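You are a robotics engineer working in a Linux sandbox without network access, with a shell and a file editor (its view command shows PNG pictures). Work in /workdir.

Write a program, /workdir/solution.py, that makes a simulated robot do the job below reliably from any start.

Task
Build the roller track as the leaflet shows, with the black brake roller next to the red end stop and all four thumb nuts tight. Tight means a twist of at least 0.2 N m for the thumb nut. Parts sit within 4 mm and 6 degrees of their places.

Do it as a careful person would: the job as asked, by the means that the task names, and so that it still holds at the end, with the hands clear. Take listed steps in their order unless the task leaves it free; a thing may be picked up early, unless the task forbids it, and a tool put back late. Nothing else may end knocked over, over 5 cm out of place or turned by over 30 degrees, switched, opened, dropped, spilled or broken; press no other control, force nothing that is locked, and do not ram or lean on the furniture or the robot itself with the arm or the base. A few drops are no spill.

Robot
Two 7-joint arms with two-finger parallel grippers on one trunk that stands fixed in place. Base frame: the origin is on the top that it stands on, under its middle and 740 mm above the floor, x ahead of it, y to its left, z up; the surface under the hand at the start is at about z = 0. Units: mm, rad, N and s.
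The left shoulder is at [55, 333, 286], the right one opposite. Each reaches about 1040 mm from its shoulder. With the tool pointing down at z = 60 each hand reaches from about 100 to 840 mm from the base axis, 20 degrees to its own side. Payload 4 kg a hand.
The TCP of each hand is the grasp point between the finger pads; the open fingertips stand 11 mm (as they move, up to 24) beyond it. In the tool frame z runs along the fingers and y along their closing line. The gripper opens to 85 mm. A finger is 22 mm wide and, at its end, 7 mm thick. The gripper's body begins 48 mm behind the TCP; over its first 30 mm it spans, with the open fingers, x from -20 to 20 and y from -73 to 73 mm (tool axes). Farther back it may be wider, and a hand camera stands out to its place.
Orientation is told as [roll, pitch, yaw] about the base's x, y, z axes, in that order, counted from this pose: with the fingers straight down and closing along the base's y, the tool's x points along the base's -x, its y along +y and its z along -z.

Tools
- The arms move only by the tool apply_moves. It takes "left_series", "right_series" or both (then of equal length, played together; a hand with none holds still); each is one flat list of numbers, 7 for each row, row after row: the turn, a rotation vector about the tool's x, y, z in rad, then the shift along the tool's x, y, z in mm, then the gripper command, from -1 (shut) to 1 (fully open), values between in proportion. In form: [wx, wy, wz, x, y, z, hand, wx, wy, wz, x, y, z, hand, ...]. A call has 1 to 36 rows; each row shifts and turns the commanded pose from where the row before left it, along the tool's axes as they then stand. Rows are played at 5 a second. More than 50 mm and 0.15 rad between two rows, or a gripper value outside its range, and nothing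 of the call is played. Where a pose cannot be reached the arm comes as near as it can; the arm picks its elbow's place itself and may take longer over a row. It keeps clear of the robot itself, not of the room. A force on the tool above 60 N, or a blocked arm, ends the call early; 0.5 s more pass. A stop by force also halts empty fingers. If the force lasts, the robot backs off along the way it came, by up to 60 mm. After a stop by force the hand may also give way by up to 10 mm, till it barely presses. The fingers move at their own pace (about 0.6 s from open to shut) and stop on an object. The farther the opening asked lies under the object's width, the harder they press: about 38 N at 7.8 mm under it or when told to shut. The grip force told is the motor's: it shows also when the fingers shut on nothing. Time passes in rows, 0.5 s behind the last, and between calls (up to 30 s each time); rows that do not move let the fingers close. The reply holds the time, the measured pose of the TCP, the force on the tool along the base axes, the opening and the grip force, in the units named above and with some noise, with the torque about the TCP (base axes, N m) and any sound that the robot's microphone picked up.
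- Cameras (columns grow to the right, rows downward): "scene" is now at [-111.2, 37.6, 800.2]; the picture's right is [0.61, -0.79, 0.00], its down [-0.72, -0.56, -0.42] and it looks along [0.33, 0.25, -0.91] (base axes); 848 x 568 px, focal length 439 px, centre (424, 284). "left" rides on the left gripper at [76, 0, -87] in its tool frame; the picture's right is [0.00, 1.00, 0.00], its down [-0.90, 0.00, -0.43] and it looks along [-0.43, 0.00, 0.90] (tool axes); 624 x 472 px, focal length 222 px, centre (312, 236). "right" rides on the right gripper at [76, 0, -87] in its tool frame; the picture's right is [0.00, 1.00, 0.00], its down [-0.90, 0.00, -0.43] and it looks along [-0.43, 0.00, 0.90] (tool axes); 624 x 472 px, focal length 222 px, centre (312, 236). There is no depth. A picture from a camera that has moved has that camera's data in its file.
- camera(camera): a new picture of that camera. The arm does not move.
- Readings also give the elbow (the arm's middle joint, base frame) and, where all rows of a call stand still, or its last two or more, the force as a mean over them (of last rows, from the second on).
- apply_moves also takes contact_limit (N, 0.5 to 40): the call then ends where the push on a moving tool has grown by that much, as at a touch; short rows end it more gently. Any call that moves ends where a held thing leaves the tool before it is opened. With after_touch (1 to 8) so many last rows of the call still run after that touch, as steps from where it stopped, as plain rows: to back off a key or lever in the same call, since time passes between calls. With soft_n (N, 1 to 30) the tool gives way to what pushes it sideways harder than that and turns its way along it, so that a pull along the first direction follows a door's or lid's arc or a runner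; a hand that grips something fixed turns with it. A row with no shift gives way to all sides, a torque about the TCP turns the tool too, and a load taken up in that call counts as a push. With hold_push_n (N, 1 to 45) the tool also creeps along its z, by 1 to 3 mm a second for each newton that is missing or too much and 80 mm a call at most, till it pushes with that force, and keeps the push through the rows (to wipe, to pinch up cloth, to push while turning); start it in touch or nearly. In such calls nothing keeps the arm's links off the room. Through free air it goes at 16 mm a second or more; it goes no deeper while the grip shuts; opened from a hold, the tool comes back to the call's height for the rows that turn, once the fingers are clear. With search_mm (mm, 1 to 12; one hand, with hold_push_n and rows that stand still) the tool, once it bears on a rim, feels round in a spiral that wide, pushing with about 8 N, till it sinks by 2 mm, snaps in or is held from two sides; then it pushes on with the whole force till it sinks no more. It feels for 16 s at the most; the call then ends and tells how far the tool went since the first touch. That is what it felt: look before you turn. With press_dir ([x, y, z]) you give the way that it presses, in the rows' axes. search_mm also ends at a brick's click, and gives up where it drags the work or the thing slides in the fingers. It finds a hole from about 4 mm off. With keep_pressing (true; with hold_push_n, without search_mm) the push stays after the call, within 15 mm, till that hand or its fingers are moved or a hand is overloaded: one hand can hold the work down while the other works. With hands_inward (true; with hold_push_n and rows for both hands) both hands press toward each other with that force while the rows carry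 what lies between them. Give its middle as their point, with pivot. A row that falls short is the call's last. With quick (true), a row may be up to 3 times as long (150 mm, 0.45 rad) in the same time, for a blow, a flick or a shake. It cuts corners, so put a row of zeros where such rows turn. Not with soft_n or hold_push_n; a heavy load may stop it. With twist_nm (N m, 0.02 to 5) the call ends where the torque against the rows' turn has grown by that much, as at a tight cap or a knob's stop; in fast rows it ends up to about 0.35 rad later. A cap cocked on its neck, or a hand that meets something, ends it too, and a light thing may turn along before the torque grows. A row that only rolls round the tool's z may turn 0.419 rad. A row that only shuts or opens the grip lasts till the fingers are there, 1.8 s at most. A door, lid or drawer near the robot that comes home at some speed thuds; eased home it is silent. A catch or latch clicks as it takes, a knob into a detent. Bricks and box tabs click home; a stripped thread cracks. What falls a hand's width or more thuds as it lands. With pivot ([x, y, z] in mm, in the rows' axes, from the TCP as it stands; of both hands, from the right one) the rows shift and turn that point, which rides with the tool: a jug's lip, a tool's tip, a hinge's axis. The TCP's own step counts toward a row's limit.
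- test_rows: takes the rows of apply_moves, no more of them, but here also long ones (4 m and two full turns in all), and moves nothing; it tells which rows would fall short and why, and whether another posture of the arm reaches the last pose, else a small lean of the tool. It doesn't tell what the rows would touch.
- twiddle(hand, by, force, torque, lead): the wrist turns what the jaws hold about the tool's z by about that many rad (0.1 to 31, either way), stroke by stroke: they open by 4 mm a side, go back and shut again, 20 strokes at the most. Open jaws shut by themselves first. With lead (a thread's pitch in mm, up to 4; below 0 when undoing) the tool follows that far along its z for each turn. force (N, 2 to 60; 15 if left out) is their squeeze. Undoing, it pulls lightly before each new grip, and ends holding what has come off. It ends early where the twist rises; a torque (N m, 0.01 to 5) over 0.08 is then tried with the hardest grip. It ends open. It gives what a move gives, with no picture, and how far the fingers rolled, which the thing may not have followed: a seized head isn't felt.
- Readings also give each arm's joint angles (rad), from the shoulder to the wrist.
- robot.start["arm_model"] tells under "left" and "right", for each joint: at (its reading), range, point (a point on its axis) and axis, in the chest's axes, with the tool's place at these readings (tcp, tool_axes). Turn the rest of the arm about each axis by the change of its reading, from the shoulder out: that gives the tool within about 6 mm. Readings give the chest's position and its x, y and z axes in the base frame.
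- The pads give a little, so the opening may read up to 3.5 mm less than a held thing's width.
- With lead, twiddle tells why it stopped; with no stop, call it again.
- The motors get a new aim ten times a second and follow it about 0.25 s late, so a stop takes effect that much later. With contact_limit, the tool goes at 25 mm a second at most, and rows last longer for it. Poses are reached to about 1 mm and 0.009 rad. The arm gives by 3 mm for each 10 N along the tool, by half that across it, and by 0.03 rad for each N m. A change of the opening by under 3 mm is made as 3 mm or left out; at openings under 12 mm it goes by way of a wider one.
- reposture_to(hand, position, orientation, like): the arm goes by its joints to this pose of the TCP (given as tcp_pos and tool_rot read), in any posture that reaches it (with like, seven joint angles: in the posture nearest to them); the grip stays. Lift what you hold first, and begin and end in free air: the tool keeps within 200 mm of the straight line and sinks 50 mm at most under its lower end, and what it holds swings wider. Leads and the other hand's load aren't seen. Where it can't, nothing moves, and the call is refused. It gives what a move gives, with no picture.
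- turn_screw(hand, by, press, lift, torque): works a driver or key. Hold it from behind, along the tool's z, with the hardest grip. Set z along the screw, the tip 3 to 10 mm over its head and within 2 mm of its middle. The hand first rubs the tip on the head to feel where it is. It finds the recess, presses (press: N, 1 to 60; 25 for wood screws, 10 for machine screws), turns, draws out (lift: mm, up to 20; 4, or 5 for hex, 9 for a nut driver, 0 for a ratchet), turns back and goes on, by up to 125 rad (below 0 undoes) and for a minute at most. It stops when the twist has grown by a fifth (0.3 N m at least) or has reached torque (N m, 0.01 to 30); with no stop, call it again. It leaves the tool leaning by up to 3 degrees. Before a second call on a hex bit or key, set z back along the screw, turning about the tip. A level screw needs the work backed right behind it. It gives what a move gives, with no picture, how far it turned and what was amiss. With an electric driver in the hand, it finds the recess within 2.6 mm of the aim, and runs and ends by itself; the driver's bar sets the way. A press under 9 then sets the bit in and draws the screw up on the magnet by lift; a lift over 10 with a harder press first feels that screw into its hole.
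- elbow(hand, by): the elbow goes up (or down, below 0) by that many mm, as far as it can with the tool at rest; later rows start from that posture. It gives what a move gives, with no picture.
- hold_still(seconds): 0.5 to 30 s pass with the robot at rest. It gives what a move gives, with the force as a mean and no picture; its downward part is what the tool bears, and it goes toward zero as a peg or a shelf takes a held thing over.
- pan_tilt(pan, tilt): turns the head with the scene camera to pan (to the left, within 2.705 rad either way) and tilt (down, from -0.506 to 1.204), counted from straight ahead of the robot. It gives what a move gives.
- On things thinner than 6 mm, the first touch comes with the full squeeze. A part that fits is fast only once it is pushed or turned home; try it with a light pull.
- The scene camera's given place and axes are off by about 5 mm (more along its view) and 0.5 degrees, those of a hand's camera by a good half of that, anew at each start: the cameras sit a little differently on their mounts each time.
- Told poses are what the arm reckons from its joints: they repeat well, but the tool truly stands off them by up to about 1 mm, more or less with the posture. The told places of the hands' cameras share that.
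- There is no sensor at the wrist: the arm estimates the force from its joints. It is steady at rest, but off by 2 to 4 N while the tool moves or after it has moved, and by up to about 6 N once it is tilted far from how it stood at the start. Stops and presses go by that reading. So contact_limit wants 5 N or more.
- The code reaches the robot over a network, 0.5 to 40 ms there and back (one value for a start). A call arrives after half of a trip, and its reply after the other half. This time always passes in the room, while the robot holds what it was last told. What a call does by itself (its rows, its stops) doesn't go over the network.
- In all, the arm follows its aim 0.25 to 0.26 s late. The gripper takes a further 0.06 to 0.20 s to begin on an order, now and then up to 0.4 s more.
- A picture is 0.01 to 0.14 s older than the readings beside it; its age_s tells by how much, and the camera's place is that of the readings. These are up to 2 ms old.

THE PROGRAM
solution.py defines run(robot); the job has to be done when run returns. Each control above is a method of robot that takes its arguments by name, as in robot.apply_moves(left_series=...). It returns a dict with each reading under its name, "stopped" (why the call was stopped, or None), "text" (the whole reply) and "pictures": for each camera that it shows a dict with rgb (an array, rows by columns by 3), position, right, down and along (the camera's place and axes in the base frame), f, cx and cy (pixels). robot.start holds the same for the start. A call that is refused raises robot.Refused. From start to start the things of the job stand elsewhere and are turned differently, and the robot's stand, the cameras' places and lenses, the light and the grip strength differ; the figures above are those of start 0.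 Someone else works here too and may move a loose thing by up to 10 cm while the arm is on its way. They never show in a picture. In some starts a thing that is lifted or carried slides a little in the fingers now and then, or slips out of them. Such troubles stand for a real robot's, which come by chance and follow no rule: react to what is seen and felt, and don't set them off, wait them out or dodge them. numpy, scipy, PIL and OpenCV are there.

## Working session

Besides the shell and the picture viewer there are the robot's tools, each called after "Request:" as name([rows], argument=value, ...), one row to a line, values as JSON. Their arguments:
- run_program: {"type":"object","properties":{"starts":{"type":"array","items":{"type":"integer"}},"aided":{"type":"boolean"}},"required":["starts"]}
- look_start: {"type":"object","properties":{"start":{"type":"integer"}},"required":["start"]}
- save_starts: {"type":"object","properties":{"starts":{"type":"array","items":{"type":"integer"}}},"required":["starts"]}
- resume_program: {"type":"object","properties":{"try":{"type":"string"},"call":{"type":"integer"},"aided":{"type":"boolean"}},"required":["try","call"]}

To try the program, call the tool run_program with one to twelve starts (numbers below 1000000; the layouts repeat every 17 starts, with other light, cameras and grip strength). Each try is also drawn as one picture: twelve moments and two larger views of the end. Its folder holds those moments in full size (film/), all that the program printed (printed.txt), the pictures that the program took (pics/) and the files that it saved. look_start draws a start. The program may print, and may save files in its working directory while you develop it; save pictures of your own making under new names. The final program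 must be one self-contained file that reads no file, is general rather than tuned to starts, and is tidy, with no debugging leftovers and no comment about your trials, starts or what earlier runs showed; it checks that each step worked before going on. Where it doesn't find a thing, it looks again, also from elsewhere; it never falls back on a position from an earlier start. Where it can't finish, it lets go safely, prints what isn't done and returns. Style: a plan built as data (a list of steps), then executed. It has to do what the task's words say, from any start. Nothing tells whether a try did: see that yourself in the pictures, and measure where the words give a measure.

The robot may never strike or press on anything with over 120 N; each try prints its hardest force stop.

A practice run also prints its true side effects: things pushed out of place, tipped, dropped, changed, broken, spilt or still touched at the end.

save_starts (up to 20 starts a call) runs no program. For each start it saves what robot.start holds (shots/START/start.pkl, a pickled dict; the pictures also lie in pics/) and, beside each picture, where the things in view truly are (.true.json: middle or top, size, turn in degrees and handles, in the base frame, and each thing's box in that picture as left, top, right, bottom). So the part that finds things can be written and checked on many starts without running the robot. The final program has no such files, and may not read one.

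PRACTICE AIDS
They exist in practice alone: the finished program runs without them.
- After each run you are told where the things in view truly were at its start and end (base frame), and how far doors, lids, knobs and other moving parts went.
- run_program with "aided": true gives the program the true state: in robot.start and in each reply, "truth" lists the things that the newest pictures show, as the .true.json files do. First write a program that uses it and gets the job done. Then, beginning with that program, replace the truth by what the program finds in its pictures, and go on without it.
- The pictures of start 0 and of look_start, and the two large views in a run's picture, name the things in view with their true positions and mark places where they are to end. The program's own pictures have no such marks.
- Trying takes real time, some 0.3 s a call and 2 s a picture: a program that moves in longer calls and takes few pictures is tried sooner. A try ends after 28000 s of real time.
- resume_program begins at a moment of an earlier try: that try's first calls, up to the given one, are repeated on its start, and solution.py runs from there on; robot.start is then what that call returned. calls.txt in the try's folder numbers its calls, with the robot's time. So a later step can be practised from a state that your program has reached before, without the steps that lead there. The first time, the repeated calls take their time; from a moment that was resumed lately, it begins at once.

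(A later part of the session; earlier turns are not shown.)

```bash
cd /workdir && sed -n 1,380p src/60_job.py
```

```text
# ---------------------------------------------------------------- the plan

@dataclass(frozen=True, eq=False)
class Step:
    action: str          # a method of Job
    text: str
    part: Part = None
    seat: tuple = None   # x, y, z and yaw of the part in the frame's axes


ACROSS = np.pi / 2
NUT_LOOSE, NUT_TIGHT = 62.0, 56.0    # heights of a nut's middle
PLAN = [
    Step("survey", "find the frame"),
    Step("calibrate", "measure the frame"),
    *[Step("fit", f"fit track roller {k + 1}", ROLLER, (SLOTS[k], 0, 30, ACROSS)) for k in range(4)],
    Step("fit", "fit the brake roller", BRAKE, (SLOTS[4], 0, 30, ACROSS)),
    Step("fit", "fit the end stop", STOP, (SLOTS[5], 0, 40, ACROSS)),
    *[Step("fit", f"fit guide rail {k + 1}", RAIL, (0, y, 56, 0)) for k, y in enumerate((STUD_Y, -STUD_Y))],
    *[Step(action, f"{action} thumb nut {k + 1}", NUT, (*stud, NUT_LOOSE, 0))
      for k, stud in enumerate(STUDS) for action in ("fit", "tighten")],
    Step("inspect", "check the track"),
]
ATTEMPTS = 6
CLEAR = 86.0         # fingertips and loads travel at this height or above
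STAND_OFF = flat_pose(0, 0, -70)    # of a hand from a part that the other one holds
TWIST = 0.28         # N m that a nut has to resist, twice in a row
THREAD = 2 * np.pi * (NUT_LOOSE - NUT_TIGHT)    # rad from its first turn to its seat


@dataclass
class Piece:
    """A part as a picture shows it."""
    part: Part
    pose: np.ndarray
    quality: float

    def is_at(self, other):
        return overlap(self.part, self.pose, other)


@dataclass
class Move:
    """One way to take a part from where it lies to a goal."""
    cost: float
    arm: Arm
    part: Part
    lying: np.ndarray
    goal: np.ndarray
    grip: np.ndarray      # the tool in the part's axes
    relay: bool = False   # the goal is a spot on the table, on the way to the seat
    taking: np.ndarray = None    # in the part's axes, the other hand's tool that takes it over at the goal


def above(tool, width):
    """The pose over a grip from which the hand looks and travels."""
    return raised(tool, max(35.0, CLEAR + finger_tip(width) - tool[2, 3]))


def lifted(part, placed):
    """The part at the height at which it is carried."""
    return raised(placed, max(25.0, CLEAR + part.half[2] - placed[2, 3]))


def levelled(placed):
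    return flat_pose(*placed[:3, 3], heading(placed))


def misplacement(part, placed, seat):
    """How far the part's ends are from those of its seat: along, across and in height."""
    length = 0 if part is NUT else part.half[0]
    ends = apply(inverse(seat) @ placed, [[-length, 0, 0], [length, 0, 0]])
    return np.abs(ends[ends[:, 0].argsort()] - [[-length, 0, 0], [length, 0, 0]]).max(0)


class Job:
    """What is known of the table, and the actions that the plan names."""

    def __init__(self, robot):
        self.robot = robot
        readings = dict(robot.start)
        self.arms = [Arm(robot, name, readings) for name in HANDS]
        self.arm = None
        self.room = Room([arm.shoulder for arm in self.arms])
        self.views = deque(maxlen=7)
        self.frame = None
        self.fitted = {}    # step: pose of its part
        self.turned = {}    # step: rad that its nut has been turned
        self.upset = set()  # kinds of parts that have given trouble, and may have fallen over

    # ------------------------------------------------------------ getting about

    def travel(self, arm, goal):
        """Rise to the travelling height and go to a pose."""
        if arm.load is None:
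            rise = CLEAR + finger_tip(arm.opening) - arm.aim[2, 3]
        else:
            part, hold = arm.load
            rise = CLEAR - apply(arm.aim @ hold, np.vstack(part.body))[:, 2].min()
        start = arm.polar_now()
        poses = between(arm.aim, raised(arm.aim, rise), 25) + [raised(arm.aim, rise)] if rise > 8 else []
        start[2] += rise * bool(poses)
        arm.parked = False
        arm.follow(poses + route(arm, self.room, start, arm.polar(goal[None])[0]) + [goal])

    def park(self, arm):
        """Put a hand aside, high up on its own side."""
        if arm.parked:
            return
        now = arm.polar_now()
        spots = [(430, bearing, 310) for bearing in (1.0, 1.4, 1.9)] + [(350, bearing, 520) for bearing in (-0.5, -0.2)]
        places = np.array([[radius, arm.side * bearing, z, np.clip(now[3] + change, 1.2, 5.1), 0, 0]
                           for radius, bearing, z in spots for change in (-1, 0, 1)])
        tools = arm.from_polar(places)
        cost = row_count(now, places) + 30 * ramp(self.room.clearance(tools, arm.spheres), 80, 0)
        cost += 100 * (places[:, 2] > 500) + 30 * ramp(np.linalg.norm((tools - self.frame)[:, :2, 3], axis=1), 600, 300)
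        for index, place in enumerate(places):
            arc = np.linspace([place[0], now[1], *place[2:]], place, 12)
            cost[index] += 1000 * (self.room.to_wall(arm.from_polar(arc)[:, :3, 3]).min() < 95)
        self.travel(arm, tools[cost.argmin()])
        arm.parked = True

    def other(self, arm):
        return self.arms[arm is self.arms[0]]

    def use(self, arm):
        self.arm = arm
        self.park(self.other(arm))

    def distance_cost(self, arm, tools):
        return row_count(arm.polar_now(), arm.polar(tools)) / 50 + 0.5 * (arm is not self.arm)

    def viewpoint(self, arm, points, height, spins):
        """The best pose to see the points from, with its cost."""
        centre = points.mean(0)
        spots = flat_pose(*centre[:2], height)[None] + np.zeros((81, 1, 1))
        spots[:, :3, 3] += grid(*[np.linspace(-280, 280, 9)] * 2, [0])
        spots[:, :3, :3] = TOOL_DOWN
        places = np.array([[*place[:3], spin, 0, lean] for place in arm.polar(spots)
                           for spin in spins for lean in (-0.35, 0, 0.25)])
        tools = arm.from_polar(places)
        cost = effort(arm, self.room, tools, hand_spheres(85)) + 4 * (1 - arm.sees(tools, points))
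        cost += np.linalg.norm(apply_each(tools, arm.mount[:3, 3]) - centre, axis=1) / 150
        return cost.min(), tools[cost.argmin()]

    # ------------------------------------------------------------ looking

    def keep(self, view):
        self.room.note(view)
        self.views.appendleft(view)
        return view

    def look_from_head(self):
        return self.keep(View(self.robot.camera(camera="scene")["pictures"]["scene"]))

    def look(self, arm, in_depth=False):
        """A picture from a hand; in depth, with a second one from beside it."""
        view, here = arm.look(), arm.aim
        sides = np.array([raised(here, 15) @ flat_pose(0, shift, 0) for shift in (110, -110, 70, -70)])
        costs = effort(arm, self.room, sides, arm.spheres) + [0, 0, 1, 1]
        if in_depth and np.isfinite(costs.min()):
            arm.line(sides[costs.argmin()])
            view.sights.append(arm.look())
            arm.line(here)
        return self.keep(view)

    def look_at(self, centre, size=130, height=215):
        """Show a patch of the table to the hand that sees it best."""
        points = centre * [1, 1, 0] + grid(*[np.linspace(-size, size, 5)] * 2, [20])
        points = points[self.room.distance(points) > 0]
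        options = []
        for arm in self.arms if len(points) else []:
            cost, tool = self.viewpoint(arm, points, height, np.linspace(0.8, 5.5, 6))
            options.append((cost + self.distance_cost(arm, tool[None])[0], arm, tool))
        cost, arm, tool = min(options, key=lambda option: option[0], default=(np.inf, None, None))
        if np.isinf(cost):
            return None
        self.use(arm)
        arm.opening = 85
        with suppress(Trouble):
            self.travel(arm, tool)
        return self.look(arm)

    def pictures(self):
        """The latest pictures of the table, then new ones from all around."""
        yield from list(self.views)
        yield self.look_from_head()
        back = flat_pose(*self.frame[:3, 3], heading(self.room.wall))
        for x, y in ((0, -380), (0, 380), (0, 0), (-200, -300), (-200, 300), (-200, 0), (200, -380),
                     (200, 380), (0, -620), (0, 620), (170, 0)):
            view = self.look_at(apply(back, [x, y, 0]))
            if view is not None:
                yield view

    def built(self, kinds=(*ROLLERS, STOP, RAIL, NUT)):
        """(solids, pose) of the parts on the frame."""
        return [(step.part.body, placed) for step, placed in self.fitted.items() if step.part in kinds]

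    def on_frame(self, placed, half_length=0):
        points = apply(inverse(self.frame) @ placed, grid(np.linspace(-1, 1, 7) * half_length, [0], [0]))
        return (np.abs(points[:, :2]) < [BAR_END + 12, BAR_Y + 22]).all(1).any()

    def find(self, part, view):
        """The loose parts of a kind that a picture shows, the surest first."""
        kinds = [part] + [kind for kind in FALLEN if kind.upright is part and part in self.upset]
        for kind in set(kinds) - set(view.found):
            view.found[kind] = [self.measure(kind, view, guess, score)
                                for score, guess in self.search(kind, view) if score > 0.4]
        taken = view.outdated + [placed for step, placed in self.fitted.items() if step.part is part]
        found = []
        for piece in sorted(sum((view.found[kind] for kind in kinds), []), key=lambda piece: -piece.quality):
            if piece.quality > (0.45 if piece.part.upright else 0.3) and not any(map(piece.is_at, taken)):
                found.append(piece)
                taken.append(piece.pose)
        return found

    def search(self, part, view):
        """Likely places of a part on the mat, within reach of the frame."""
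        eye = view.camera[:3, 3]
        window = TABLE if view.tool is None else Window(*eye[:2], *[np.clip(2 * eye[2], 380, 600)] * 2)
        allowed = TABLE.values(cv2.blur(self.room.bare, (41, 41)), window.points) > 0.15
        allowed &= (self.room.distance(window.points) > 0) & window.inside(self.frame, 750, 420)
        if NUT in (part, part.upright):
            places = search_nuts(view) if part is NUT else search_fallen_nuts(view, part.levels[0])
        else:
            places = search_part(view, part, window, allowed)
        return [(score, place) for score, place in places
                if window.values(allowed, place[:3, 3]) and np.linalg.norm(place[:2, 3] - eye[:2]) < 2 * eye[2]]

    def measure(self, part, view, guess, score):
        """Fit a part to a likely place, in each way in which it may lie there."""
        ways = [(part.levels[0], 0.0)]
        if view.tool is not None and self.on_frame(guess, part.half[0]):
            ways += [(level, 0.0) for level in part.levels[1:]]
            if len(view.sights) > 1 and part.half[0] > 20:
                ways += product((part.half[2] + 22, part.levels[1] + 10), np.array([-1, 1]) * 18 / part.half[0])
        yaws = [0.0] if part.symmetry > 1 else np.arange(0, 2 * np.pi, np.pi / 4 if part.tipped else np.pi)
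        pieces = []
        for (level, tilt), yaw in product(ways, yaws):
            start = flat_pose(*view.on_level(view.project(guess[:3, 3]), level), heading(guess) + yaw) @ pitched(tilt)
            depth, rock = 5 if part in ROLLERS else 0.5, 0.001
            if level != part.levels[0]:
                depth, rock = (5, 0.08) if len(view.sights) > 1 else (2, 0.005)
            swing = 0.4 if part.tipped else 0.06
            placed, share = fit(view, part.model, start, [10, 6, depth, 0.001, rock, swing], (10, 6, 3, 2))
            if RAIL in (part, part.upright) and share > 0.3:
                placed, share = fit(view, part.model, slid(view, part, placed, 75), [4, 2, depth, 0.001, rock, 0.01])
            pieces.append(Piece(part, placed, share * ramp(filling(view, part, placed), 0.55, 0.8) * (0.6 + 0.4 * score)))
        return max(pieces, key=lambda piece: piece.quality)

    def frame_in(self, view, hidden):
        """The frame's pose as this picture shows it."""
        placed, share = fit(view, frame_model, self.frame, [1.2, 1.2, 0.6, 0.001, 0.001, 0.003], (5, 3, 2), hidden)
        return levelled(placed) if share > 0.3 and apart(placed, self.frame) < 4 else self.frame

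    def seat_in(self, view, step, hidden):
        """A step's seat as this picture shows it."""
        if step.part is not NUT:
            return self.frame_in(view, hidden + self.built()) @ flat_pose(*step.seat)
        guess = self.frame @ flat_pose(*step.seat[:2], 0)
        stud, share = fit(view, stud_model, guess, [1.2, 1.2, 0.2, 0, 0, 0], (4, 3, 2), hidden)
        return raised(stud if share > 0.4 and apart(stud, guess) < 3.5 else guess, step.seat[2])

    def seated(self, step, view):
        """The part's pose, if the picture shows it in its seat."""
        part = step.part
        hidden = self.built({RAIL: (*ROLLERS, STOP, NUT), NUT: ()}.get(part, (RAIL,)))
        seat = self.frame @ flat_pose(*step.seat) if part is NUT else self.seat_in(view, step, [])
        rock = 0.001 if part is NUT else 0.005 if part is RAIL and len(view.sights) == 1 else 0.04
        placed, share = fit(view, part.model, seat, [3, 2, 3, 0.001, rock, 0.02], hidden=hidden)
        limits = [4, 4, 9] if part is NUT else [4.5, 4, 6]
        shown = share > 0.4 and filling(view, part, placed, hidden) > 0.7
        return placed if shown and (misplacement(part, placed, seat) < limits).all() else None

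    # ------------------------------------------------------------ choosing a grip

    def crowding(self, part, lying, tools):
        """Cost of fingers that would come down on something beside the part."""
        half, tip = part.opening / 2, finger_tip(part.opening)
        pads = ride(tools, grid((-10, 0, 10), (-half - 7, -half - 3, half + 3, half + 7), [tip]))
        beside = (np.abs(apply(inverse(lying), pads))[..., :2] > np.add(part.half[:2], 6)).any(-1)
        links = ride(tools, grid((-12, 0, 12), (-half - 28, -half - 14, half + 14, half + 28), [tip - 46]))
        studs = apply(self.frame, [[*stud, STUD_TOP] for stud in STUDS])
        near_stud = np.linalg.norm(links[:, :, None, :2] - studs[:, :2], axis=3).min(2) < 12
        return (beside & ~self.room.is_bare(pads)).mean(1) + (near_stud & (links[..., 2] < STUD_TOP + 5)).any(1)

    def moves(self, part, lying, goal, turns=None):
        """All ways to take a part to a goal or to one of its turns, the best first."""
        turns = part.turns if turns is None else turns
        moves = []
        for arm, (grip, awkward) in product(self.arms, part.grips):
            low, spheres = hand_spheres(part.opening), loaded_spheres(part, inverse(grip))
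            picks, puts = lying @ part.turns @ grip, goal @ turns @ grip
            costs = []
            for tools, placed in ((picks, lying), (puts, goal)):
                high = raised(tools, lifted(part, placed)[2, 3] - placed[2, 3])
                costs.append(np.maximum(effort(arm, self.room, tools, low), effort(arm, self.room, high, spheres)))
            costs[0] += self.distance_cost(arm, picks) + self.crowding(part, lying, picks)
            carry = row_count(arm.polar(picks)[:, None], arm.polar(puts)) / 40
            total = costs[0][:, None] + costs[1] + carry + awkward
            i, j = np.unravel_index(total.argmin(), total.shape)
            if np.isfinite(total[i, j]):
                moves.append(Move(total[i, j], arm, part, lying @ part.turns[i], goal @ turns[j], grip))
        return sorted(moves, key=lambda move: move.cost)

    def free_spots(self, part, near, yaws):
        """Places on the bare mat where a part can be laid down, the nearest first."""
        length, width, height = part.half
        footprint = grid(np.arange(-length - 30, length + 31, 6), np.arange(-width - 28, width + 29, 6), [0])
        centres = TABLE.points[::8, ::8].reshape(-1, 3)
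        centres = centres[np.linalg.norm(centres - near * [1, 1, 0], axis=1).argsort()]
        for centre, yaw in product(centres[self.room.is_bare(centres)], yaws):
            spot = flat_pose(*centre[:2], height, yaw)
            points = apply(spot, footprint)
            beside_frame = (np.abs(apply(inverse(self.frame), points))[:, :2] > [BAR_END + 5, BAR_Y + 20]).any(1)
            if beside_frame.all() and self.room.is_bare(points).all() and self.room.distance(points).min() > 30:
                yield spot

    def relays(self, part, lying, goal):
        """Ways to a spot on the table from which the part can go on to the goal."""
        yaws = [0.0] if part is NUT else [heading(lying), heading(goal), heading(goal) + ACROSS]
        middle = np.mean([arm.shoulder for arm in self.arms], 0) + [300, 0, 0]
        moves = []
        for spot in islice(self.free_spots(part, middle, yaws), 0, 90, 3):
            there, onward = self.moves(part, lying, spot), self.moves(part, spot, goal)
            if there and onward:
                moves.append(replace(there[0], cost=there[0].cost + onward[0].cost + 1, relay=True))
        return sorted(moves, key=lambda move: move.cost)

    def exchanges(self, part, lying, _):
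        """Ways to take a fallen part to where the other hand can take it by its top."""
        moves = []
        for x, z, yaw in product((320, 250, 390), (220, 300), (0, 0.5, -0.5, np.pi, np.pi + 0.5, np.pi - 0.5)):
            meeting = flat_pose(x, 0, z, yaw) @ nudge([0, 0, 0, -np.pi / 4, 0, 0])
            for move in self.moves(part, lying, meeting):
                far_end = flat_pose(0, 0, 0, np.pi * (move.grip[0, 3] < 0))
                taking = ON_SIDE @ far_end @ part.upright.grip(part.offsets[0], 0)
                tools = np.array([meeting @ taking, meeting @ taking @ STAND_OFF])
                cost = effort(self.other(move.arm), self.room, tools, hand_spheres(part.opening)).max()
                if move.arm.side * np.cos(yaw) > 0 and np.isfinite(cost):
                    moves.append(replace(move, cost=move.cost + cost, taking=taking))
        return moves

    def rightings(self, part, lying, _):
        """Ways to set a fallen nut down again, turned toward upright."""
        moves = []
        for spot in islice(self.free_spots(part, lying[:3, 3], [0.0]), 0, 40, 8):
            for yaw in np.arange(0, 2 * np.pi, np.pi / 3):
                goal = flat_pose(*spot[:2, 3], 12, yaw) @ pitched(-min(part.tipped, 1.25))
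                moves += [replace(move, relay=True) for move in self.moves(part, lying, goal, turns=part.turns[:1])]
        return moves

    def choose(self, pieces, goal):
        """The best move that the robot can make with any of the pieces. What lies on the frame comes first."""
        for usual in (self.moves, self.relays):
            moves = []
            for piece in pieces:
                part = piece.part
                ways = self.rightings if part.tipped else self.exchanges if part.upright else usual
                bonus = 3 * piece.quality + 5 * self.on_frame(piece.pose, part.half[0])
                moves += [replace(move, cost=move.cost - bonus) for move in ways(part, piece.pose, goal)]
            for move in sorted(moves, key=lambda move: move.cost)[:12]:
                self.use(move.arm)
                pick, put = (lifted(move.part, placed) @ move.grip for placed in (move.lying, move.goal))
                if move.arm.can_pass([pick, move.lying @ move.grip, pick, put, move.goal @ move.grip]) and (
                        move.taking is None or self.other(move.arm).can_pass([move.goal @ move.taking], later=True)):
                    return move
        return None

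    # ------------------------------------------------------------ handling parts

    def approach(self, part, goal):
        """Bring a hand over a part, and measure the part from there."""
        pictures, fresh = self.pictures(), None
        for _ in range(30):
            view = fresh or next(pictures, None)
            if view is None:
                break
            pieces = self.find(part, view)
            if view is fresh:
```

```bash
cd /workdir && sed -n 381,720p src/60_job.py
```

```text
                pieces = [piece for piece in pieces if piece.is_at(move.lying)] or pieces
            move = self.choose(pieces, goal)
            if move is None:
                fresh = None
                continue
            arm, kind = move.arm, move.part
            over = above(move.lying @ move.grip, kind.opening)
            for older in self.views:
                older.outdated.append(move.lying)
            if view is fresh and apart(arm.aim, over) < 25 and angle_between(arm.aim, over) < 0.3:
                return move
            arm.opening = kind.opening
            self.travel(arm, over)
            fresh = self.look(arm, kind.tipped or self.on_frame(move.lying, kind.half[0]))
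        raise Trouble(f"no {part.name} found within reach")

    def sidestep(self, part, lying):
        """How far the fingers keep off a roller's middle, to pass a close neighbour."""
        if part not in ROLLERS:
            return 0.0
        others = [apply(inverse(lying), piece.pose[:3, 3]) for kind in ROLLERS for piece in self.find(kind, self.views[0])]
        return -1.6 * np.sign(sum(np.sign(y) for x, y, _ in others if abs(x) < 60 and 20 < abs(y) < 41))

    def pick(self, move):
        """Grip a part, and see where along it the fingers have closed."""
        arm, part = move.arm, move.part
        grip = move.lying @ flat_pose(0, self.sidestep(part, move.lying), 0) @ move.grip
        arm.settle(raised(grip, part.half[2] - part.tip_level + 12), 0.9 if part in ROLLERS else 1.8)
        arm.reach_down(grip[2, 3])
        arm.grip(0)
        if not arm.holds(part):
            raise Trouble(f"the fingers did not get the {part.name}")
        hold = inverse(move.grip) @ flat_pose(*apply(inverse(arm.tool @ inverse(move.grip)), move.lying[:3, 3]) * [1, 0, 1])
        arm.load = part, hold
        self.measure_load(arm, arm.look(), [1.5, 0.4, 0.3, 0.002, 0.004, 0.003])

    @staticmethod
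    def measure_load(arm, view, spread=(1.0, 0.4, 1.5, 0.003, 0.02, 0.003)):
        """Update how the part sits in the fingers. A large slide or turn needs clear evidence."""
        part, hold = arm.load
        expected = view.tool @ hold
        best, share = fit(view, part.model, expected, spread, (5, 3, 2, 2))
        guesses = [] if NUT in (part, part.upright) else [slid(view, part, expected, 45)]
        if share < 0.5:
            guesses += [expected @ nudge([slide, 0, drop, 0, tilt, 0])
                        for slide, drop, tilt in product((0, -8, 8), (0, -6), (0, -0.15, 0.15))]
        for guess in guesses:
            placed, other = fit(view, part.model, guess, [4, 0.4, 3, 0.003, 0.05, 0.003], (10, 6, 3, 2))
            if other > share + 0.12 or np.linalg.norm((guess - expected)[:3, 3]) > 8 and other > share + 0.02:
                best, share = placed, other
        if share < 0.3:
            raise Trouble(f"the {part.name} is not in the fingers as it should be")
        arm.load = part, inverse(view.tool) @ best

    def insert(self, step, move):
        """Carry the part over its seat, measure both in one picture, and set it in."""
        arm, part = move.arm, step.part
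        turned = inverse(self.frame @ flat_pose(*step.seat)) @ move.goal
        outward = self.frame[:3, 1] * np.sign(step.seat[1]) * (part is RAIL)
        hover = pose(-24 * outward) @ lifted(part, move.goal) @ flat_pose(22 * (part is NUT), 0, 0)
        lead = (STUD_TOP if part in (RAIL, NUT) else BAR_TOP) + part.half[2] + 7 - step.seat[2]
        ends = np.outer((-1, 1), [{RAIL: STUD_X, NUT: 0}.get(part, BAR_Y), 0, 0]) - UP * part.half[2]
        for _ in range(3):
            if self.on_frame(arm.tool) and arm.is_caught():
                return
            self.travel(arm, hover @ inverse(arm.load[1]))
            view = arm.look()
            self.measure_load(arm, view)
            hold = arm.load[1]
            seat = self.seat_in(view, step, [(part.body, view.tool @ hold)]) @ turned @ inverse(hold)
            if np.isinf(effort(arm, self.room, seat[None], hand_spheres(part.opening))[0]):
                break
            arm.settle(raised(seat, lead), 0.6, apply(hold, ends))
            if part is RAIL and arm.sink(seat[2, 3] + 10) < 3:    # on its studs, it keeps outward, off the rollers' ends
                arm.ease(raised(pose(1.3 * outward) @ arm.aim, seat[2, 3] + 8 - arm.tool[2, 3]))
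            short = arm.sink(seat[2, 3])
            if not arm.holds(part):
                break
            if short < (3.5 if part in (RAIL, NUT) else 7):
                return
        if not (arm.holds(part) and self.on_frame(arm.tool) and arm.is_caught()):
            raise Trouble(f"the {part.name} did not go into its seat")

    def hand_over(self, move):
        """Pass a fallen part to the other hand, which gets it upright, and lay it down again."""
        giver, taker, part = move.arm, self.other(move.arm), move.part
        self.travel(giver, move.goal @ inverse(giver.load[1]))
        self.measure_load(giver, giver.look())
        grip = giver.tool @ giver.load[1] @ move.taking
        taker.opening = part.upright.opening + 12
        self.travel(taker, grip @ STAND_OFF)
        if not taker.ease(grip):
            taker.grip(0)
        leaving = giver if taker.holds(part.upright) else taker
        taker.load = part.upright, inverse(move.taking) @ ON_SIDE
        leaving.load = None
        leaving.grip(part.opening if leaving is giver else part.upright.opening + 12)
        self.arm = self.other(leaving)
        leaving.line(leaving.aim @ STAND_OFF)
        self.recover()

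    def set_down(self, arm, spot):
        """Lay the part on the table."""
        self.travel(arm, lifted(arm.load[0], spot) @ inverse(arm.load[1]))
        with suppress(Trouble):
            self.measure_load(arm, arm.look())
        arm.line(raised(spot, 14) @ inverse(arm.load[1]))
        arm.ease(raised(spot, -2) @ inverse(arm.load[1]))

    def release(self, arm, opening, in_depth=False):
        """Let go, rise and look at the place."""
        arm.load = None
        arm.grip(opening)
        arm.line(above(arm.aim, opening), 20)
        return self.look(arm, in_depth)

    def recover(self):
        """After trouble: empty the hand with care, and see how things stand."""
        arm = self.arm
        if arm is None or arm.parked:
            return
        with suppress(Trouble):
            self.use(arm)
        if arm.load is not None and arm.holds(arm.load[0]):
            part, hold = arm.load
            placed = arm.aim @ hold
            for spot in islice(self.free_spots(part, placed[:3, 3], heading(placed) + np.array([0, 0.8, -0.8])), 200):
                tools = np.array([spot, lifted(part, spot)]) @ inverse(hold)
                if effort(arm, self.room, tools, arm.spheres).max() < 1:
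                    with suppress(Trouble):
                        self.set_down(arm, spot)
                    break
            if arm.holds(part):
                arm.ease(raised(arm.aim, part.half[2] - (arm.aim @ hold)[2, 3] - 2))
        self.release(arm, max(arm.width + 7, 34))

    # ------------------------------------------------------------ the plan's actions

    def survey(self, _):
        """Find the frame, the wall and the leaflets."""
        if self.views:
            pan, tilt = self.robot.start["head pan, tilt"]
            self.robot.pan_tilt(pan=pan + 0.35 * (-1) ** len(self.views), tilt=min(tilt, 1.1))
            self.look_from_head()
        else:
            for view in [arm.first_view for arm in self.arms] + [View(self.robot.start["pictures"]["scene"])]:
                self.keep(view)
        score, frame = search_frame(self.views)
        if score < 0.4:
            raise Trouble("the frame is not in view")
        self.room.find_wall(frame)
        self.frame = flat_pose(*frame[:3, 3], heading(self.room.wall) - ACROSS)
        leaflets = search_leaflets(self.views, TABLE, self.frame, heading(self.room.wall), 5)
        self.room.leaflets = [place for score, place in leaflets
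                              if score > 0.5 and 60 < apply(inverse(self.frame), place[:3, 3])[1] < 330]

    def calibrate(self, _):
        """Let each hand see the frame from several sides; that measures the frame and the hand's camera."""
        tops = apply(self.frame, np.vstack(FRAME_TOPS))
        views = {}
        for arm in reversed(self.arms):
            self.use(arm)
            arm.opening, arm.mount, views[arm] = 85, MOUNT, []
            for spin in sorted((0.9, 2.4, 3.9, 5.4), reverse=bool(arm.polar_now()[3] > np.pi)):
                cost, tool = self.viewpoint(arm, tops, 150, (spin - 0.3, spin, spin + 0.3))
                if cost < 7:
                    self.travel(arm, tool)
                    views[arm].append(arm.look())
        frame, doubt = self.frame, 20.0
        for arm in sorted(self.arms, key=lambda arm: np.linalg.norm(arm.shoulder - frame[:3, 3])):
            shifts = (0, -9, 9, -18, 18) if doubt > 1 else (0,)    # one edge of a slot can pass for the other
            error, measured, share = max((calibrate(views[arm], frame @ flat_pose(shift, 0, 0), doubt) for shift in shifts),
                                         key=lambda result: result[2])
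            if share < 0.45:
                raise Trouble("the frame was not seen well")
            arm.mount = MOUNT @ error
            for view in views[arm]:
                view.camera = view.tool @ arm.mount
                del view.free
            frame, doubt = levelled(measured), 0.7
        views = sum(views.values(), [])
        self.frame = frame if stop_end_votes(views, frame) > 0 else frame @ flat_pose(0, 0, 0, np.pi)
        for index, leaflet in enumerate(self.room.leaflets):
            window = Window(*leaflet[:2, 3], 300, 300, 2.5)
            score, place = search_leaflets(views, window, frame, heading(leaflet), 1)[0]
            if score > 0.6 and apart(place, leaflet) < 40:
                self.room.leaflets[index] = place
        for view in views:
            self.room.note(view)
        self.views.appendleft(views[-1])

    def fit(self, step):
        """Take a part to its seat, by way of a spot on the table if no hand reaches both."""
        part, goal = step.part, self.frame @ flat_pose(*step.seat)
        for _ in range(6):
            move = self.approach(part, goal)
            placed = self.seated(step, self.views[0]) if overlap(part, move.lying, goal) else None
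            if placed is None:
                self.pick(move)
                if move.taking is not None:
                    self.hand_over(move)
                    continue
                if move.relay:
                    self.set_down(move.arm, move.goal)
                    self.release(move.arm, move.part.opening)
                    continue
                self.insert(step, move)
                placed = self.seated(step, self.release(move.arm, part.opening, part is RAIL))
            if placed is not None:
                self.fitted[step] = placed
                return
            break
        raise Trouble(f"the {part.name} is not in its seat")

    def sectors(self, stud):
        """For each hand and lean, the widest range of yaws in which it can turn a nut: (worth, arm, grip, low, high)."""
        for arm, lean in product(self.arms, (0, -0.3, 0.3, -0.42, 0.42)):
            grip = NUT.grip(0, lean)
            room_for_elbow = self.room.to_wall(np.array([arm.shoulder, (arm.shoulder + stud) / 2])).min()
            half = np.clip((room_for_elbow - 140) / 130, 1.2, 2.4)
            yaws = np.arctan2(*(stud - arm.shoulder)[1::-1]) + np.pi + np.arange(-half, half + 0.01, 0.1)
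            tools = np.array([flat_pose(*stud, yaw) @ grip for yaw in yaws])
            free = (arm.leeway(tools) > 0.05) & (self.room.clearance(tools, hand_spheres(NUT.opening)) > 12)
            for usable, run_ in groupby(zip(yaws, free), key=lambda pair: pair[1]):
                low, *_, high = [yaw for yaw, _ in run_] * 2
                if usable and high - low > 0.55:
                    yield (high - low) * (0.3 if lean else 1) * (1.5 if arm is self.arm else 1), arm, grip, low, high

    def tighten(self, step):
        """Run a nut down in strokes of the wrist, until it resists with enough twist."""
        stud = apply(self.frame, [*step.seat[:2], NUT_TIGHT + 0.5])
        sectors = list(self.sectors(stud))
        if not sectors:
            raise Trouble("no hand can turn this nut")
        _, arm, grip, low, high = max(sectors, key=lambda sector: sector[0])
        self.use(arm)
        arm.opening = NUT.opening
        middle = (low + high) / 2
        yaw = np.clip(middle + wrap(tool_yaw(arm.aim) - middle), low, high)
        over = above(flat_pose(*stud, yaw) @ grip, NUT.opening)
        if apart(arm.aim, over) > 8 or angle_between(arm.aim, over) > 0.1:
            self.travel(arm, over)
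            self.look(arm)
        nut = self.seated(step, self.views[0])
        if nut is None:
            fitting = next(other for other in PLAN if other.seat == step.seat)
            self.fitted.pop(fitting, None)
            self.turned[step] = 0.0
            self.fit(fitting)
            raise Trouble("the nut had left its stud")
        stud[:2] = nut[:2, 3]
        tool = flat_pose(*stud, yaw) @ grip
        arm.settle(raised(tool, 24), 1.0)
        arm.reach_down(tool[2, 3])
        stops = 0
        while stops < 2 and self.turned.get(step, 0.0) < THREAD + 20:
            done = self.turned.get(step, 0.0)
            running = done < THREAD - 3
            length = min(high - low, THREAD - 2 - done if running else 2.0)
            start = yaw if yaw - low > min(length, 1.5) else middle + length / 2
            yaw, resisted = self.stroke(arm, stud, grip, yaw, start, max(low, start - length), not running)
            self.turned[step] = done + start - yaw
            stops = stops + 1 if resisted else 0
        start = max(yaw, low + 0.4)    # a stop by twist eases back a little, so a plain stroke comes last
        self.stroke(arm, stud, grip, yaw, start, start - 0.4, False)
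        view = self.release(arm, NUT.opening)
        if stops < 2 or self.seated(step, view) is None:
            self.turned[step] = THREAD / 2
            raise Trouble("the nut is not tight")

    @staticmethod
    def stroke(arm, stud, grip, yaw, start, end, feeling):
        """Turn back open from yaw to start, then shut toward end. Returns the yaw reached and if the nut resisted."""
        def roll(a, b, fast):
            step = 0.4 if fast and grip[2, 2] < -0.999 else 0.14
            return [flat_pose(*stud, angle) @ grip for angle in np.linspace(a, b, int(abs(b - a) / step) + 2)]

        back = roll(yaw, start, True)
        arm.aim = arm.tool
        back[:1] = between(arm.aim, back[0])
        stopped = arm.play(back + back[-1:], [NUT.opening] * len(back) + [0])
        if stopped or not arm.holds(NUT):
            raise Trouble(stopped or "the fingers did not get the nut")
        arm.opening = 0
        stopped = arm.play(roll(start, end, not feeling)[1:], **{"twist_nm": TWIST} if feeling else {})
        arm.grip(NUT.opening)
        if stopped and "torque grew" not in stopped:
            raise Trouble(stopped)
        return end + wrap(tool_yaw(arm.tool) - end), bool(stopped)

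    def inspect(self, _):
        """See that all parts are still in their seats."""
        unseen = list(self.fitted)
        for x in (0, -90, 90):
            view = self.look_at(apply(self.frame, [x, 0, 0]), 120, 190)
            unseen = [step for step in unseen if view is None or self.seated(step, view) is None]
            if not unseen:
                return
        raise Trouble("not confirmed: " + ", ".join(step.text for step in unseen))

    def leave(self):
        for arm in sorted(self.arms, key=lambda arm: arm is not self.arm):
            with suppress(Trouble):
                self.park(arm)

    def carry_out(self, step):
        """Try a step several times. Returns whether it is done."""
        for _ in range(1 if step.action == "inspect" else ATTEMPTS):
            try:
                getattr(self, step.action)(step)
                return True
            except (Trouble, self.robot.Refused) as trouble:
                print(f"{step.text}: {trouble}")
                self.upset.add(step.part)
            with suppress(Trouble, self.robot.Refused):
                self.recover()
        return False


def overlap(part, a, b):
    """Whether two poses of a part can only be the same piece."""
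    along, across = np.abs(apply(inverse(b), a[:3, 3])[:2])
    return along < 1.2 * part.half[0] and across < part.half[1] + 6


def apply_each(poses, point):
    return ride(poses, np.array([point]))[:, 0]


def run(robot):
    job = Job(robot)
    left_to_do = list(PLAN)
    while left_to_do and job.carry_out(left_to_do[0]):
        left_to_do.pop(0)
    if job.frame is not None:
        job.leave()
    print("Not done: " + "; ".join(step.text for step in left_to_do) if left_to_do else "The track is built.")
```

```bash
cd /workdir && cat dv.py dev.py res.py x5.py build.py ed.py lg.sh mock.py; ls runs
```

```text
from sol import *
import pickle,json,time,glob
from mont import mont
np.set_printoptions(precision=2,suppress=True,linewidth=200)
def L(f): return pickle.load(open(f,'rb'))
def LV(f,h,mount=MOUNT):
    c=L(f);return View(c,c['st'][h+'_tcp_pos'],c['st'][h+'_width'],mount)
def draw(v,things,box=None,s=2,grip=False,pts=()):
    im=cv2.resize(np.ascontiguousarray(v.rgb[...,::-1]).astype(np.uint8),None,fx=s,fy=s,interpolation=cv2.INTER_CUBIC)
    for solids,P in things:
        p,n=outline(v,solids,P,v.free,2.5)
        if len(p):
            for q in v.project(apply(P,p)): cv2.circle(im,tuple(np.round((q+.5)*s-.5).astype(int)),0 if s<4 else 1,(255,0,255),-1)
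    for q in pts: cv2.circle(im,tuple(np.round((np.array(q)+.5)*s-.5).astype(int)),1,(0,255,255),-1)
    if grip:
        c,_=cv2.findContours(cv2.resize(v.free,None,fx=s,fy=s,interpolation=0).astype(np.uint8),cv2.RETR_LIST,cv2.CHAIN_APPROX_NONE);cv2.drawContours(im,c,-1,(0,0,255),1)
    if box: im=im[box[1]*s:box[3]*s,box[0]*s:box[2]*s]
    return im
def p6(T): return np.r_[T[:3,3],1000*turn_vector(T[:3,:3])]
import os
def pics(run):
    run=glob.glob(f'runs/{run:03d}_*')[0] if isinstance(run,int) else run
    ks=sorted(glob.glob(run+'/c[0-9]*.pkl'));ps=sorted((p for p in glob.glob(run+'/pics/*.png') if not os.path.basename(p).startswith('000_')),key=lambda p:int(os.path.basename(p).split('_')[0]))
    return {int(os.path.basename(k)[1:5]):(k,p) for k,p in zip(ks,ps[len(ps)-len(ks):])}
def RV(run,n,mounts=None):
    k,p=pics(run)[n];c=L(k);c['rgb']=cv2.imread(p)[...,::-1];h=c['cam']
    if h=='scene': v=View(c)
    else: v=View(c,c['st'][h+'_tcp_pos'],c['st'][h+'_width'],mounts[h] if mounts else c.get('mount',MOUNT))
    v.c=c;return v
def RUN(r,s): return f'runs/{r:03d}_start{s}'
PARTS={p.name:p for p in (ROLLER,BRAKE,STOP,RAIL,NUT)}
def TP(v,part):
    return [flat_pose(*x['centre'],np.radians(x['yaw'])+(np.pi/2 if part in(ROLLER,BRAKE,STOP) else 0)) for x in (v.c['truth'] or []) if x['name']==part.name]
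def save(name,ims,cols=2):
    h=max(i.shape[0] for i in ims);w=max(i.shape[1] for i in ims);rows=-(-len(ims)//cols)
    o=np.zeros((rows*h,cols*w,3),np.uint8)
    for k,i in enumerate(ims):
        if i.ndim==2: i=np.repeat((np.clip(i,0,1)*255).astype(np.uint8)[...,None],3,2)
        o[k//cols*h:k//cols*h+i.shape[0],k%cols*w:k%cols*w+i.shape[1]]=i
    cv2.imwrite('v/'+name+'.png',o)
def crop(m,box,s): return cv2.resize(m[box[1]:box[3],box[0]:box[2]],None,fx=s,fy=s,interpolation=0)
def boxat(v,p,w=80,h=110):
    c=v.project(p).astype(int);x=int(np.clip(c[0]-w,0,v.shape[1]-2*w));y=int(np.clip(c[1]-h,0,v.shape[0]-2*h));return (x,y,x+2*w,y+2*h)
def fit_part(v,part,*a,**k): return fit(v,part.model,*a,**k)
def JOB(run,k):
    S=L(run+f'/s{k:02d}.pkl');J=Job.__new__(Job);J.frame=S['frame'];J.room=Room.__new__(Room);J.room.__dict__.update(S['room']);J.fitted={PLAN[i]:v for i,v in S['fitted'].items()};J.upset=set();return J
def show(ps): return '; '.join(f"{p.quality:.2f} {'F%d '%np.degrees(p.part.tipped) if p.part.upright else ''}{p.pose[:3,3].round()} {np.degrees(heading(p.pose)):.0f}" for p in ps)
import pickle as _pk, traceback as _tb, time as _tm
np.set_printoptions(precision=1,suppress=True,linewidth=200)
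def p6(T): return np.r_[T[:3,3],1000*turn_vector(T[:3,:3])].round(1)
def p4(T): return None if T is None else np.r_[T[:3,3],np.degrees(heading(T)),np.degrees(np.arcsin(T[2,0]))].round(1)
_LOG=[None]
def log(*a):
    if _LOG[0] is None: _LOG[0]=open('log.txt','w')
    _print(*a,file=_LOG[0],flush=True)
import builtins as _bi
_print=_bi.print
def print(*a): _print(*a);log('PRINT',*a)
class Rec:
    def __init__(s,robot):
        s._r=robot;s.start=robot.start;s.Refused=robot.Refused;s.n=0;s.last=dict(robot.start);s.truth=robot.start.get('truth');s.job=None;s.t=0
    def __getattr__(s,name):
        def f(**k):
            try: r=getattr(s._r,name)(**k)
            except s.Refused as e:
                log('   REFUSED',name,e);raise
            s.n+=1;s.t=r.get('time_s',s.t)
            if r.get('truth'): s.truth=r['truth']
            if name=='camera':
                d=dict(r['pictures'][k['camera']]);d['st']={a:b for a,b in s.last.items() if a not in('pictures','truth')};d['truth']=r.get('truth');d['cam']=k['camera']
                for a in s.job.arms:
                    if a.name==k['camera']: d['mount']=a.mount;d['load']=a.load and (a.load[0].name,a.load[1])
                d['frame']=s.job.frame
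                d.pop('rgb');_pk.dump(d,open(f'c{s.n:04d}.pkl','wb'));log(f'   [{s.n} pic {k["camera"]}]')
            elif name!='test_rows':
                s.last={a:b for a,b in r.items() if a not in('pictures','truth')}
                extra=[l for l in r['text'].split('\n') if not l.startswith(('time_s','left_','right_','chest','head','left joints','right joints'))]
                h='left' if 'left_series' in k else 'right' if 'right_series' in k else k.get('hand','left')
                o={a:b for a,b in k.items() if not a.endswith('series')}
                log(f'   [{s.n} {name[:5]} {h[0]} {len(k.get(h+"_series",[]))//7} t={s.t}]',o or '',np.array(r[h+'_tcp_pos']),'w',r[h+'_width'],r[h+'_finger_force'],'F',np.array(r[h+'_contact_force']),'Tz',r[h+'_torque'][2],'q',np.array(r[h+'_joint angles'])[[0,1,2,6]],' | '.join(extra))
            elif 'fall short' in r['text']: log('   test',r['text'][:300].replace('\n',' | '))
            return r
        return f
def _wrap(cls,name,show):
    f=getattr(cls,name)
    def g(s,*a,**k):
        r=f(s,*a,**k)
        try: m=show(s,r,*a,**k)
        except Exception as e: m='show failed '+repr(e)
        if m: log('  ',name,m)
        return r
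    setattr(cls,name,g)
def _kind(p): return f' FALLEN{np.degrees(p.tipped):.0f}' if p.upright else ''
def _near(J,part,T):
    c=[x for x in (J.robot.truth or []) if x['name']==part.name]
    if not c or T is None: return ''
    x=min(c,key=lambda x:np.linalg.norm(np.array(x['centre'])-T[:3,3]))
    dy=(np.degrees(heading(T))-x['yaw']-(90 if part in(ROLLER,BRAKE,STOP) else 0)+90)%180-90
    return f" err {T[:3,3]-x['centre']}"+('' if part is NUT else f' {dy:.1f}')
_wrap(Job,'find',lambda s,r,part,v:f'{part.name} '+'; '.join(f'{x.quality:.2f}{_kind(x.part)} {p4(x.pose)}{_near(s,part,x.pose)}' for x in r)+' .')
_wrap(Job,'choose',lambda s,m,pl,g:('none' if pl else '') if m is None else f'{_kind(m.part)} {m.arm.name} {m.cost:.2f} {p4(m.lying)} lean {-np.arcsin(m.grip[0,2]):.1f} off {m.grip[0,3]:.0f} relay {m.relay}')
_ml=Job.measure_load
def _m(s,arm,v,*a):
    part,hold=arm.load;_ml(arm,v,*a);r=arm.load[1];log('   measure_load',p6(r@TOOL4),'change',p6(inverse(hold)@r)[[0,2,4]],_near(s,part,v.tool@r));return r
Job.measure_load=_m
_wrap(Job,'seat_in',lambda s,r,v,st,h:f'{p6(inverse(s.frame@flat_pose(*st.seat))@r)}')
_wrap(Job,'seated',lambda s,r,st,v:f'{st.text} '+('NONE'+_near(s,st.part,s.frame@flat_pose(*st.seat)) if r is None else f'{p6(inverse(s.frame@flat_pose(*st.seat))@r)}'+_near(s,st.part,r)))
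_wrap(Job,'calibrate',lambda s,r,st:f'{p4(s.frame)} '+' '.join(str(p6(inverse(MOUNT)@a.mount)) for a in s.arms)+' leaflets '+' '.join(str(p4(l)) for l in s.room.leaflets))
_wrap(Job,'survey',lambda s,r,st:f'{p4(s.frame)} wall {p4(s.room.wall)} leaflets '+' '.join(str(p4(l)) for l in s.room.leaflets))
TOOL4=pose([0,0,0],TOOL_DOWN)
_stroke=Job.stroke
def _s(*a):
    r=_stroke(*a);log(f'   stroke {a[-3]-r[0]:.1f} {"STOP" if r[1] else "feel" if a[-1] else "-"}');return r
Job.stroke=staticmethod(_s)
_co=Job.carry_out
def _c(s,step):
    s.robot.job=s;i=PLAN.index(step)
    log(f'== {i} {step.text} call {s.robot.n} t={s.robot.t} cpu={_tm.process_time():.0f}')
    _pk.dump(dict(frame=s.frame,room=s.room.__dict__,fitted={PLAN.index(k):v for k,v in s.fitted.items()},arm=s.arm and s.arm.name,
        arms=[dict(mount=a.mount,parked=a.parked,opening=a.opening,aim=a.aim) for a in s.arms],call=s.robot.n),open(f's{i:02d}.pkl','wb'))
    return _co(s,step)
Job.carry_out=_c
_run=run
def run(robot):
    r=Rec(robot)
    try: _run(r)
    except Exception:
        log(_tb.format_exc());_print(_tb.format_exc()[-600:])
    log('END',r.n,r.t)
"""res.py RUN START K [exp.py]: solution.py that resumes at plan step K"""
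import sys,pickle,base64,zlib,subprocess,numpy as np,glob
r,s,k=map(int,sys.argv[1:4]);run=f'runs/{r:03d}_start{s}'
S=pickle.load(open(f'{run}/s{k:02d}.pkl','rb'));S['room']['bare']=(S['room']['bare']*255).astype(np.uint8)
st=pickle.load(open(f'shots/{s%17}/start.pkl','rb'))
pic={}
for f in sorted(glob.glob(run+'/c[0-9]*.pkl'))[:12]:
    c=pickle.load(open(f,'rb'))
    if c['cam']!='scene': pic[c['cam']]=({a:c[a] for a in ('position','right','down','along','f','cx','cy')},c['st'][c['cam']+'_tcp_pos'])
S['pic']=pic;S['arm_model']=st['arm_model'];S['k']=k
def plain(x):
    if isinstance(x,np.ndarray): return ('ND',x.tobytes(),str(x.dtype),x.shape)
    if isinstance(x,dict): return {a:plain(b) for a,b in x.items()}
    if isinstance(x,(list,tuple)): return [plain(b) for b in x]
    return x.item() if isinstance(x,np.generic) else x
blob=base64.b64encode(zlib.compress(pickle.dumps(plain(S)))).decode()
open('_res.py','w').write(f'''import base64,zlib
def _un(x):
    if isinstance(x,tuple): return np.frombuffer(x[1],x[2]).reshape(x[3]).copy()
    if isinstance(x,dict): return {{a:_un(b) for a,b in x.items()}}
    return [_un(b) for b in x] if isinstance(x,list) else x
_S=_un(_pk.loads(zlib.decompress(base64.b64decode("{blob}"))))
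def _run(r):
    r.start=dict(r.start);r.start['arm_model']=_S['arm_model']
    if 'left_tcp_pos' not in r.start: r.start.update(r.hold_still(seconds=0.5))
    r.start['pictures']={{h:dict(p,rgb=np.zeros((472,624,3))) for h,(p,t) in _S['pic'].items()}}
    job=Job(r);r.job=job
    for a,d in zip(job.arms,_S['arms']):
        a.mount,a.parked,a.opening=d['mount'],d['parked'],d['opening'];a.first_view=View(r.start['pictures'][a.name],_S['pic'][a.name][1],85)
        if a.name==_S['arm']: job.arm=a
    job.frame=_S['frame'];job.room.__dict__.update(_S['room']);job.room.bare=job.room.bare.astype(np.float32)/255
    job.fitted={{PLAN[i]:v for i,v in _S['fitted'].items()}}
    job.keep(job.arm.look());job.upset={PLAN[_S['k']].part}
    if 'experiment' in globals(): return experiment(job)
    for step in PLAN[_S['k']:]:
        if not job.carry_out(step): print('FAILED',step.text);break
''')
subprocess.run(['python3','build.py','dev.py','_res.py']+sys.argv[4:]);print('resume at call',S['call'])
def experiment(job):
    step=PLAN[10];goal=job.frame@flat_pose(*step.seat)
    arm=job.arms[1];job.use(arm);x,y=388,-413;yaw=-.24-np.pi/2
    job.travel(arm,tool_pose(x,y,110,yaw))
    def tp(z,lean,d=0): return tool_pose(x,y,z,yaw,lean)@flat_pose(0,0,d-finger_tip(26))
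    def truth():
        v=job.keep(arm.look());t=min([t for t in job.robot.truth if t['name']=='thumb nut'],key=lambda t:np.hypot(t['centre'][0]-x,t['centre'][1]-y));log('TRUTH',t);return t
    for k,(z0,z1) in enumerate(((9,15),(13,12))):
        arm.opening=40
        arm.line(tp(60,-.55,5));arm.line(tp(25,-.55,5));arm.ease(tp(z0+1,-.55,5));arm.grip(0)
        arm.line(tp(60,-.55,5));arm.line(tp(60,.75,5));arm.line(tp(30,.75,5));arm.ease(tp(z1,.75,5));arm.grip(40)
        arm.line(tp(80,.75));arm.line(tp(86,0));t=truth();x,y=t['centre'][:2]
        arm.line(tp(86,0)@flat_pose(0,80,0));truth();arm.line(tp(180,0)@flat_pose(-120,40,0));truth();arm.line(tp(86,0)@flat_pose(0,0,0,.8));truth()
        job.look_from_head();arm.line(tp(86,0));truth()
    job.views.clear();v=job.keep(arm.look())
    v.found[NUT]=[(0.9,flat_pose(x,y,8))]
    job.carry_out(PLAN[10]);job.carry_out(PLAN[11])
import glob,sys
t=''.join(open(f).read() for f in sorted(glob.glob('src/*.py'))).rstrip()+'\n'
open('sol.py','w').write(t)
if len(sys.argv)>1:
    open('solution.py','w').write(t+''.join('\n\n'+open(f).read() for f in sys.argv[1:] if f!='final'))
def sub(f,a,b,c=1):
    f=f if '/' in f or f.endswith('.py') else __import__('glob').glob(f'src/{f}*')[0]
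    t=open(f).read();assert t.count(a)>=1,(f,a);assert c==0 or t.count(a)==1,('multi',f,a);open(f,'w').write(t.replace(a,b))
#!/bin/bash
# lg.sh run start pattern before after
f=runs/$(printf %03d $1)_start$2/log.txt
grep -v "pic \|^   find.*  \.$" $f | sed "s/{'contact_limit': 12}/CL/; s/the force on the tool changed by as much as was asked.*/TOUCH/; s/; the commanded pose is now the measured one//; s/'press_dir': \[[^]]*\]//; s/  */ /g; s/apply //" | grep -m${6:-1} -B$4 -A$5 -- "$3" | cut -c1-${W:-190}
from dv import *
import sys
LAY=L('lay.pkl')
class Mock:
    class Refused(Exception): pass
    def __init__(s,n):
        s.start=L(f'shots/{n}/start.pkl');s.r=dict(s.start);s.rows=0;s.job=None;s.gap=99;s.top=0
        s.T={h:pose(s.r[h+'_tcp_pos'],Rotation.from_euler('xyz',s.r[h+'_tool_rot']).as_matrix()@TOOL_DOWN) for h in HANDS}
    def test_rows(s,**k): return {'text':'ok'}
    def apply_moves(s,**k):
        for a in s.job.arms:
            h=a.name
            if h+'_series' in k:
                q=list(s.r[h+'_joint angles']);sp=a.polar_now()[3]
                for r in np.reshape(k[h+'_series'],(-1,7)):
                    assert np.linalg.norm(r[3:6])<=50 and (np.linalg.norm(r[:3])<=.15 or (np.linalg.norm(r[[0,1,3,4,5]])<1e-3 and abs(r[2])<=.419)),r
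                    s.T[h]=s.T[h]@nudge(np.r_[r[3:6],r[:3]]);s.rows+=1
                    sp+=wrap(a.polar(s.T[h][None])[0,3]-sp);assert 0<sp<6.29,sp
                    s.gap=min(s.gap,s.job.room.clearance(s.T[h][None],a.spheres)[0])
                    if a.load: s.top=max(s.top,s.T[h][2,3])
                q[6]=a.side*(np.pi-sp);s.r[h+'_joint angles']=q
                s.r[h+'_tcp_pos']=s.T[h][:3,3];s.r[h+'_tool_rot']=Rotation.from_matrix(s.T[h][:3,:3]@TOOL_DOWN).as_euler('xyz')
        return {**{k:v for k,v in s.r.items() if k.startswith(HANDS)},'stopped':None,'text':''}
for n in map(int,sys.argv[1:]) if len(sys.argv)>1 else range(17):
    t0=time.time();r=Mock(n);J=Job(r);r.job=J;J.survey(None);o=[]
    try:
        tops=apply(J.frame,np.vstack(FRAME_TOPS))
        for arm in reversed(J.arms):
            J.use(arm);c=[]
            for spin in sorted((0.9,2.4,3.9,5.4),reverse=bool(arm.polar_now()[3]>np.pi)):
                cost,tool=J.viewpoint(arm,tops,150,(spin-.3,spin,spin+.3));c.append(f'{arm.sees(tool[None],tops)[0]*100:.0f}'+('!' if cost>=7 else ''))
                if cost<7: J.travel(arm,tool)
            o.append('cal'+arm.name[0]+'/'.join(c))
        things={p:[flat_pose(*x['centre'],np.radians(x['yaw'])+(np.pi/2 if p in(ROLLER,BRAKE,STOP) else 0)) for x in LAY[n]['things'] if x['name']==p.name] for p in (ROLLER,BRAKE,STOP,RAIL,NUT)}
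        for st in PLAN:
            if st.action=='fit':
                p=st.part;goal=J.frame@flat_pose(*st.seat)
                while things[p]:
                    m=J.choose([Piece(p,x,.5) for x in things[p]],goal)
                    if m is None: o.append(p.name[:2]+' NONE');break
                    a=m.arm;a.opening=p.opening;J.travel(a,above(m.lying@m.grip,p.opening));a.line(m.lying@m.grip);a.load=(p,inverse(m.grip))
                    J.travel(a,lifted(p,m.goal)@m.grip);a.line(m.goal@m.grip);a.load=None;a.line(above(a.aim,p.opening))
                    things[p]=[x for x in things[p] if apart(x,m.lying)>1]
                    lean=-np.arcsin(m.grip[0,2])
                    o.append(p.name[:2]+a.name[0].upper()+(f'{lean:+.1f}' if abs(lean)>.01 else '')+('relay' if m.relay else '')+(f'({m.cost+1.5:.1f})' if m.cost>.5 else ''))
                    if not m.relay: break
                    things[p]=[m.goal]+things[p]
                else: o.append(p.name[:2]+' missing')
            if st.action=='tighten':
                stud=apply(J.frame,[*st.seat[:2],56.5]);_,a,g,lo,hi=max(J.sectors(stud),key=lambda x:x[0]);o.append(f'[{a.name[0]}{hi-lo:.1f}'+(f'{-np.arcsin(g[0,2]):+.1f}' if g[2,2]>-.999 else '')+']');J.use(a);J.travel(a,above(flat_pose(*stud,lo)@g,36))
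        J.leave()
    except Trouble as e: o.append('TROUBLE '+str(e))
    print(n,' '.join(o),f'| rows {r.rows} gap {r.gap:.0f} top {r.top:.0f} {time.time()-t0:.0f}s',flush=True)
002_start13
003_start13
004_start13
005_start13
006_start13
007_start13
008_start13
009_start13
010_start13
011_start13
011_start30
012_start0
012_start13
012_start5
013_start0
013_start1
013_start12
013_start14
013_start15
013_start2
013_start3
013_start4
013_start5
013_start7
013_start8
013_start9
014_start1
015_start10
015_start11
015_start14
015_start15
015_start16
015_start19
015_start20
015_start25
015_start29
015_start6
016_start0
017_start11
018_start16
```

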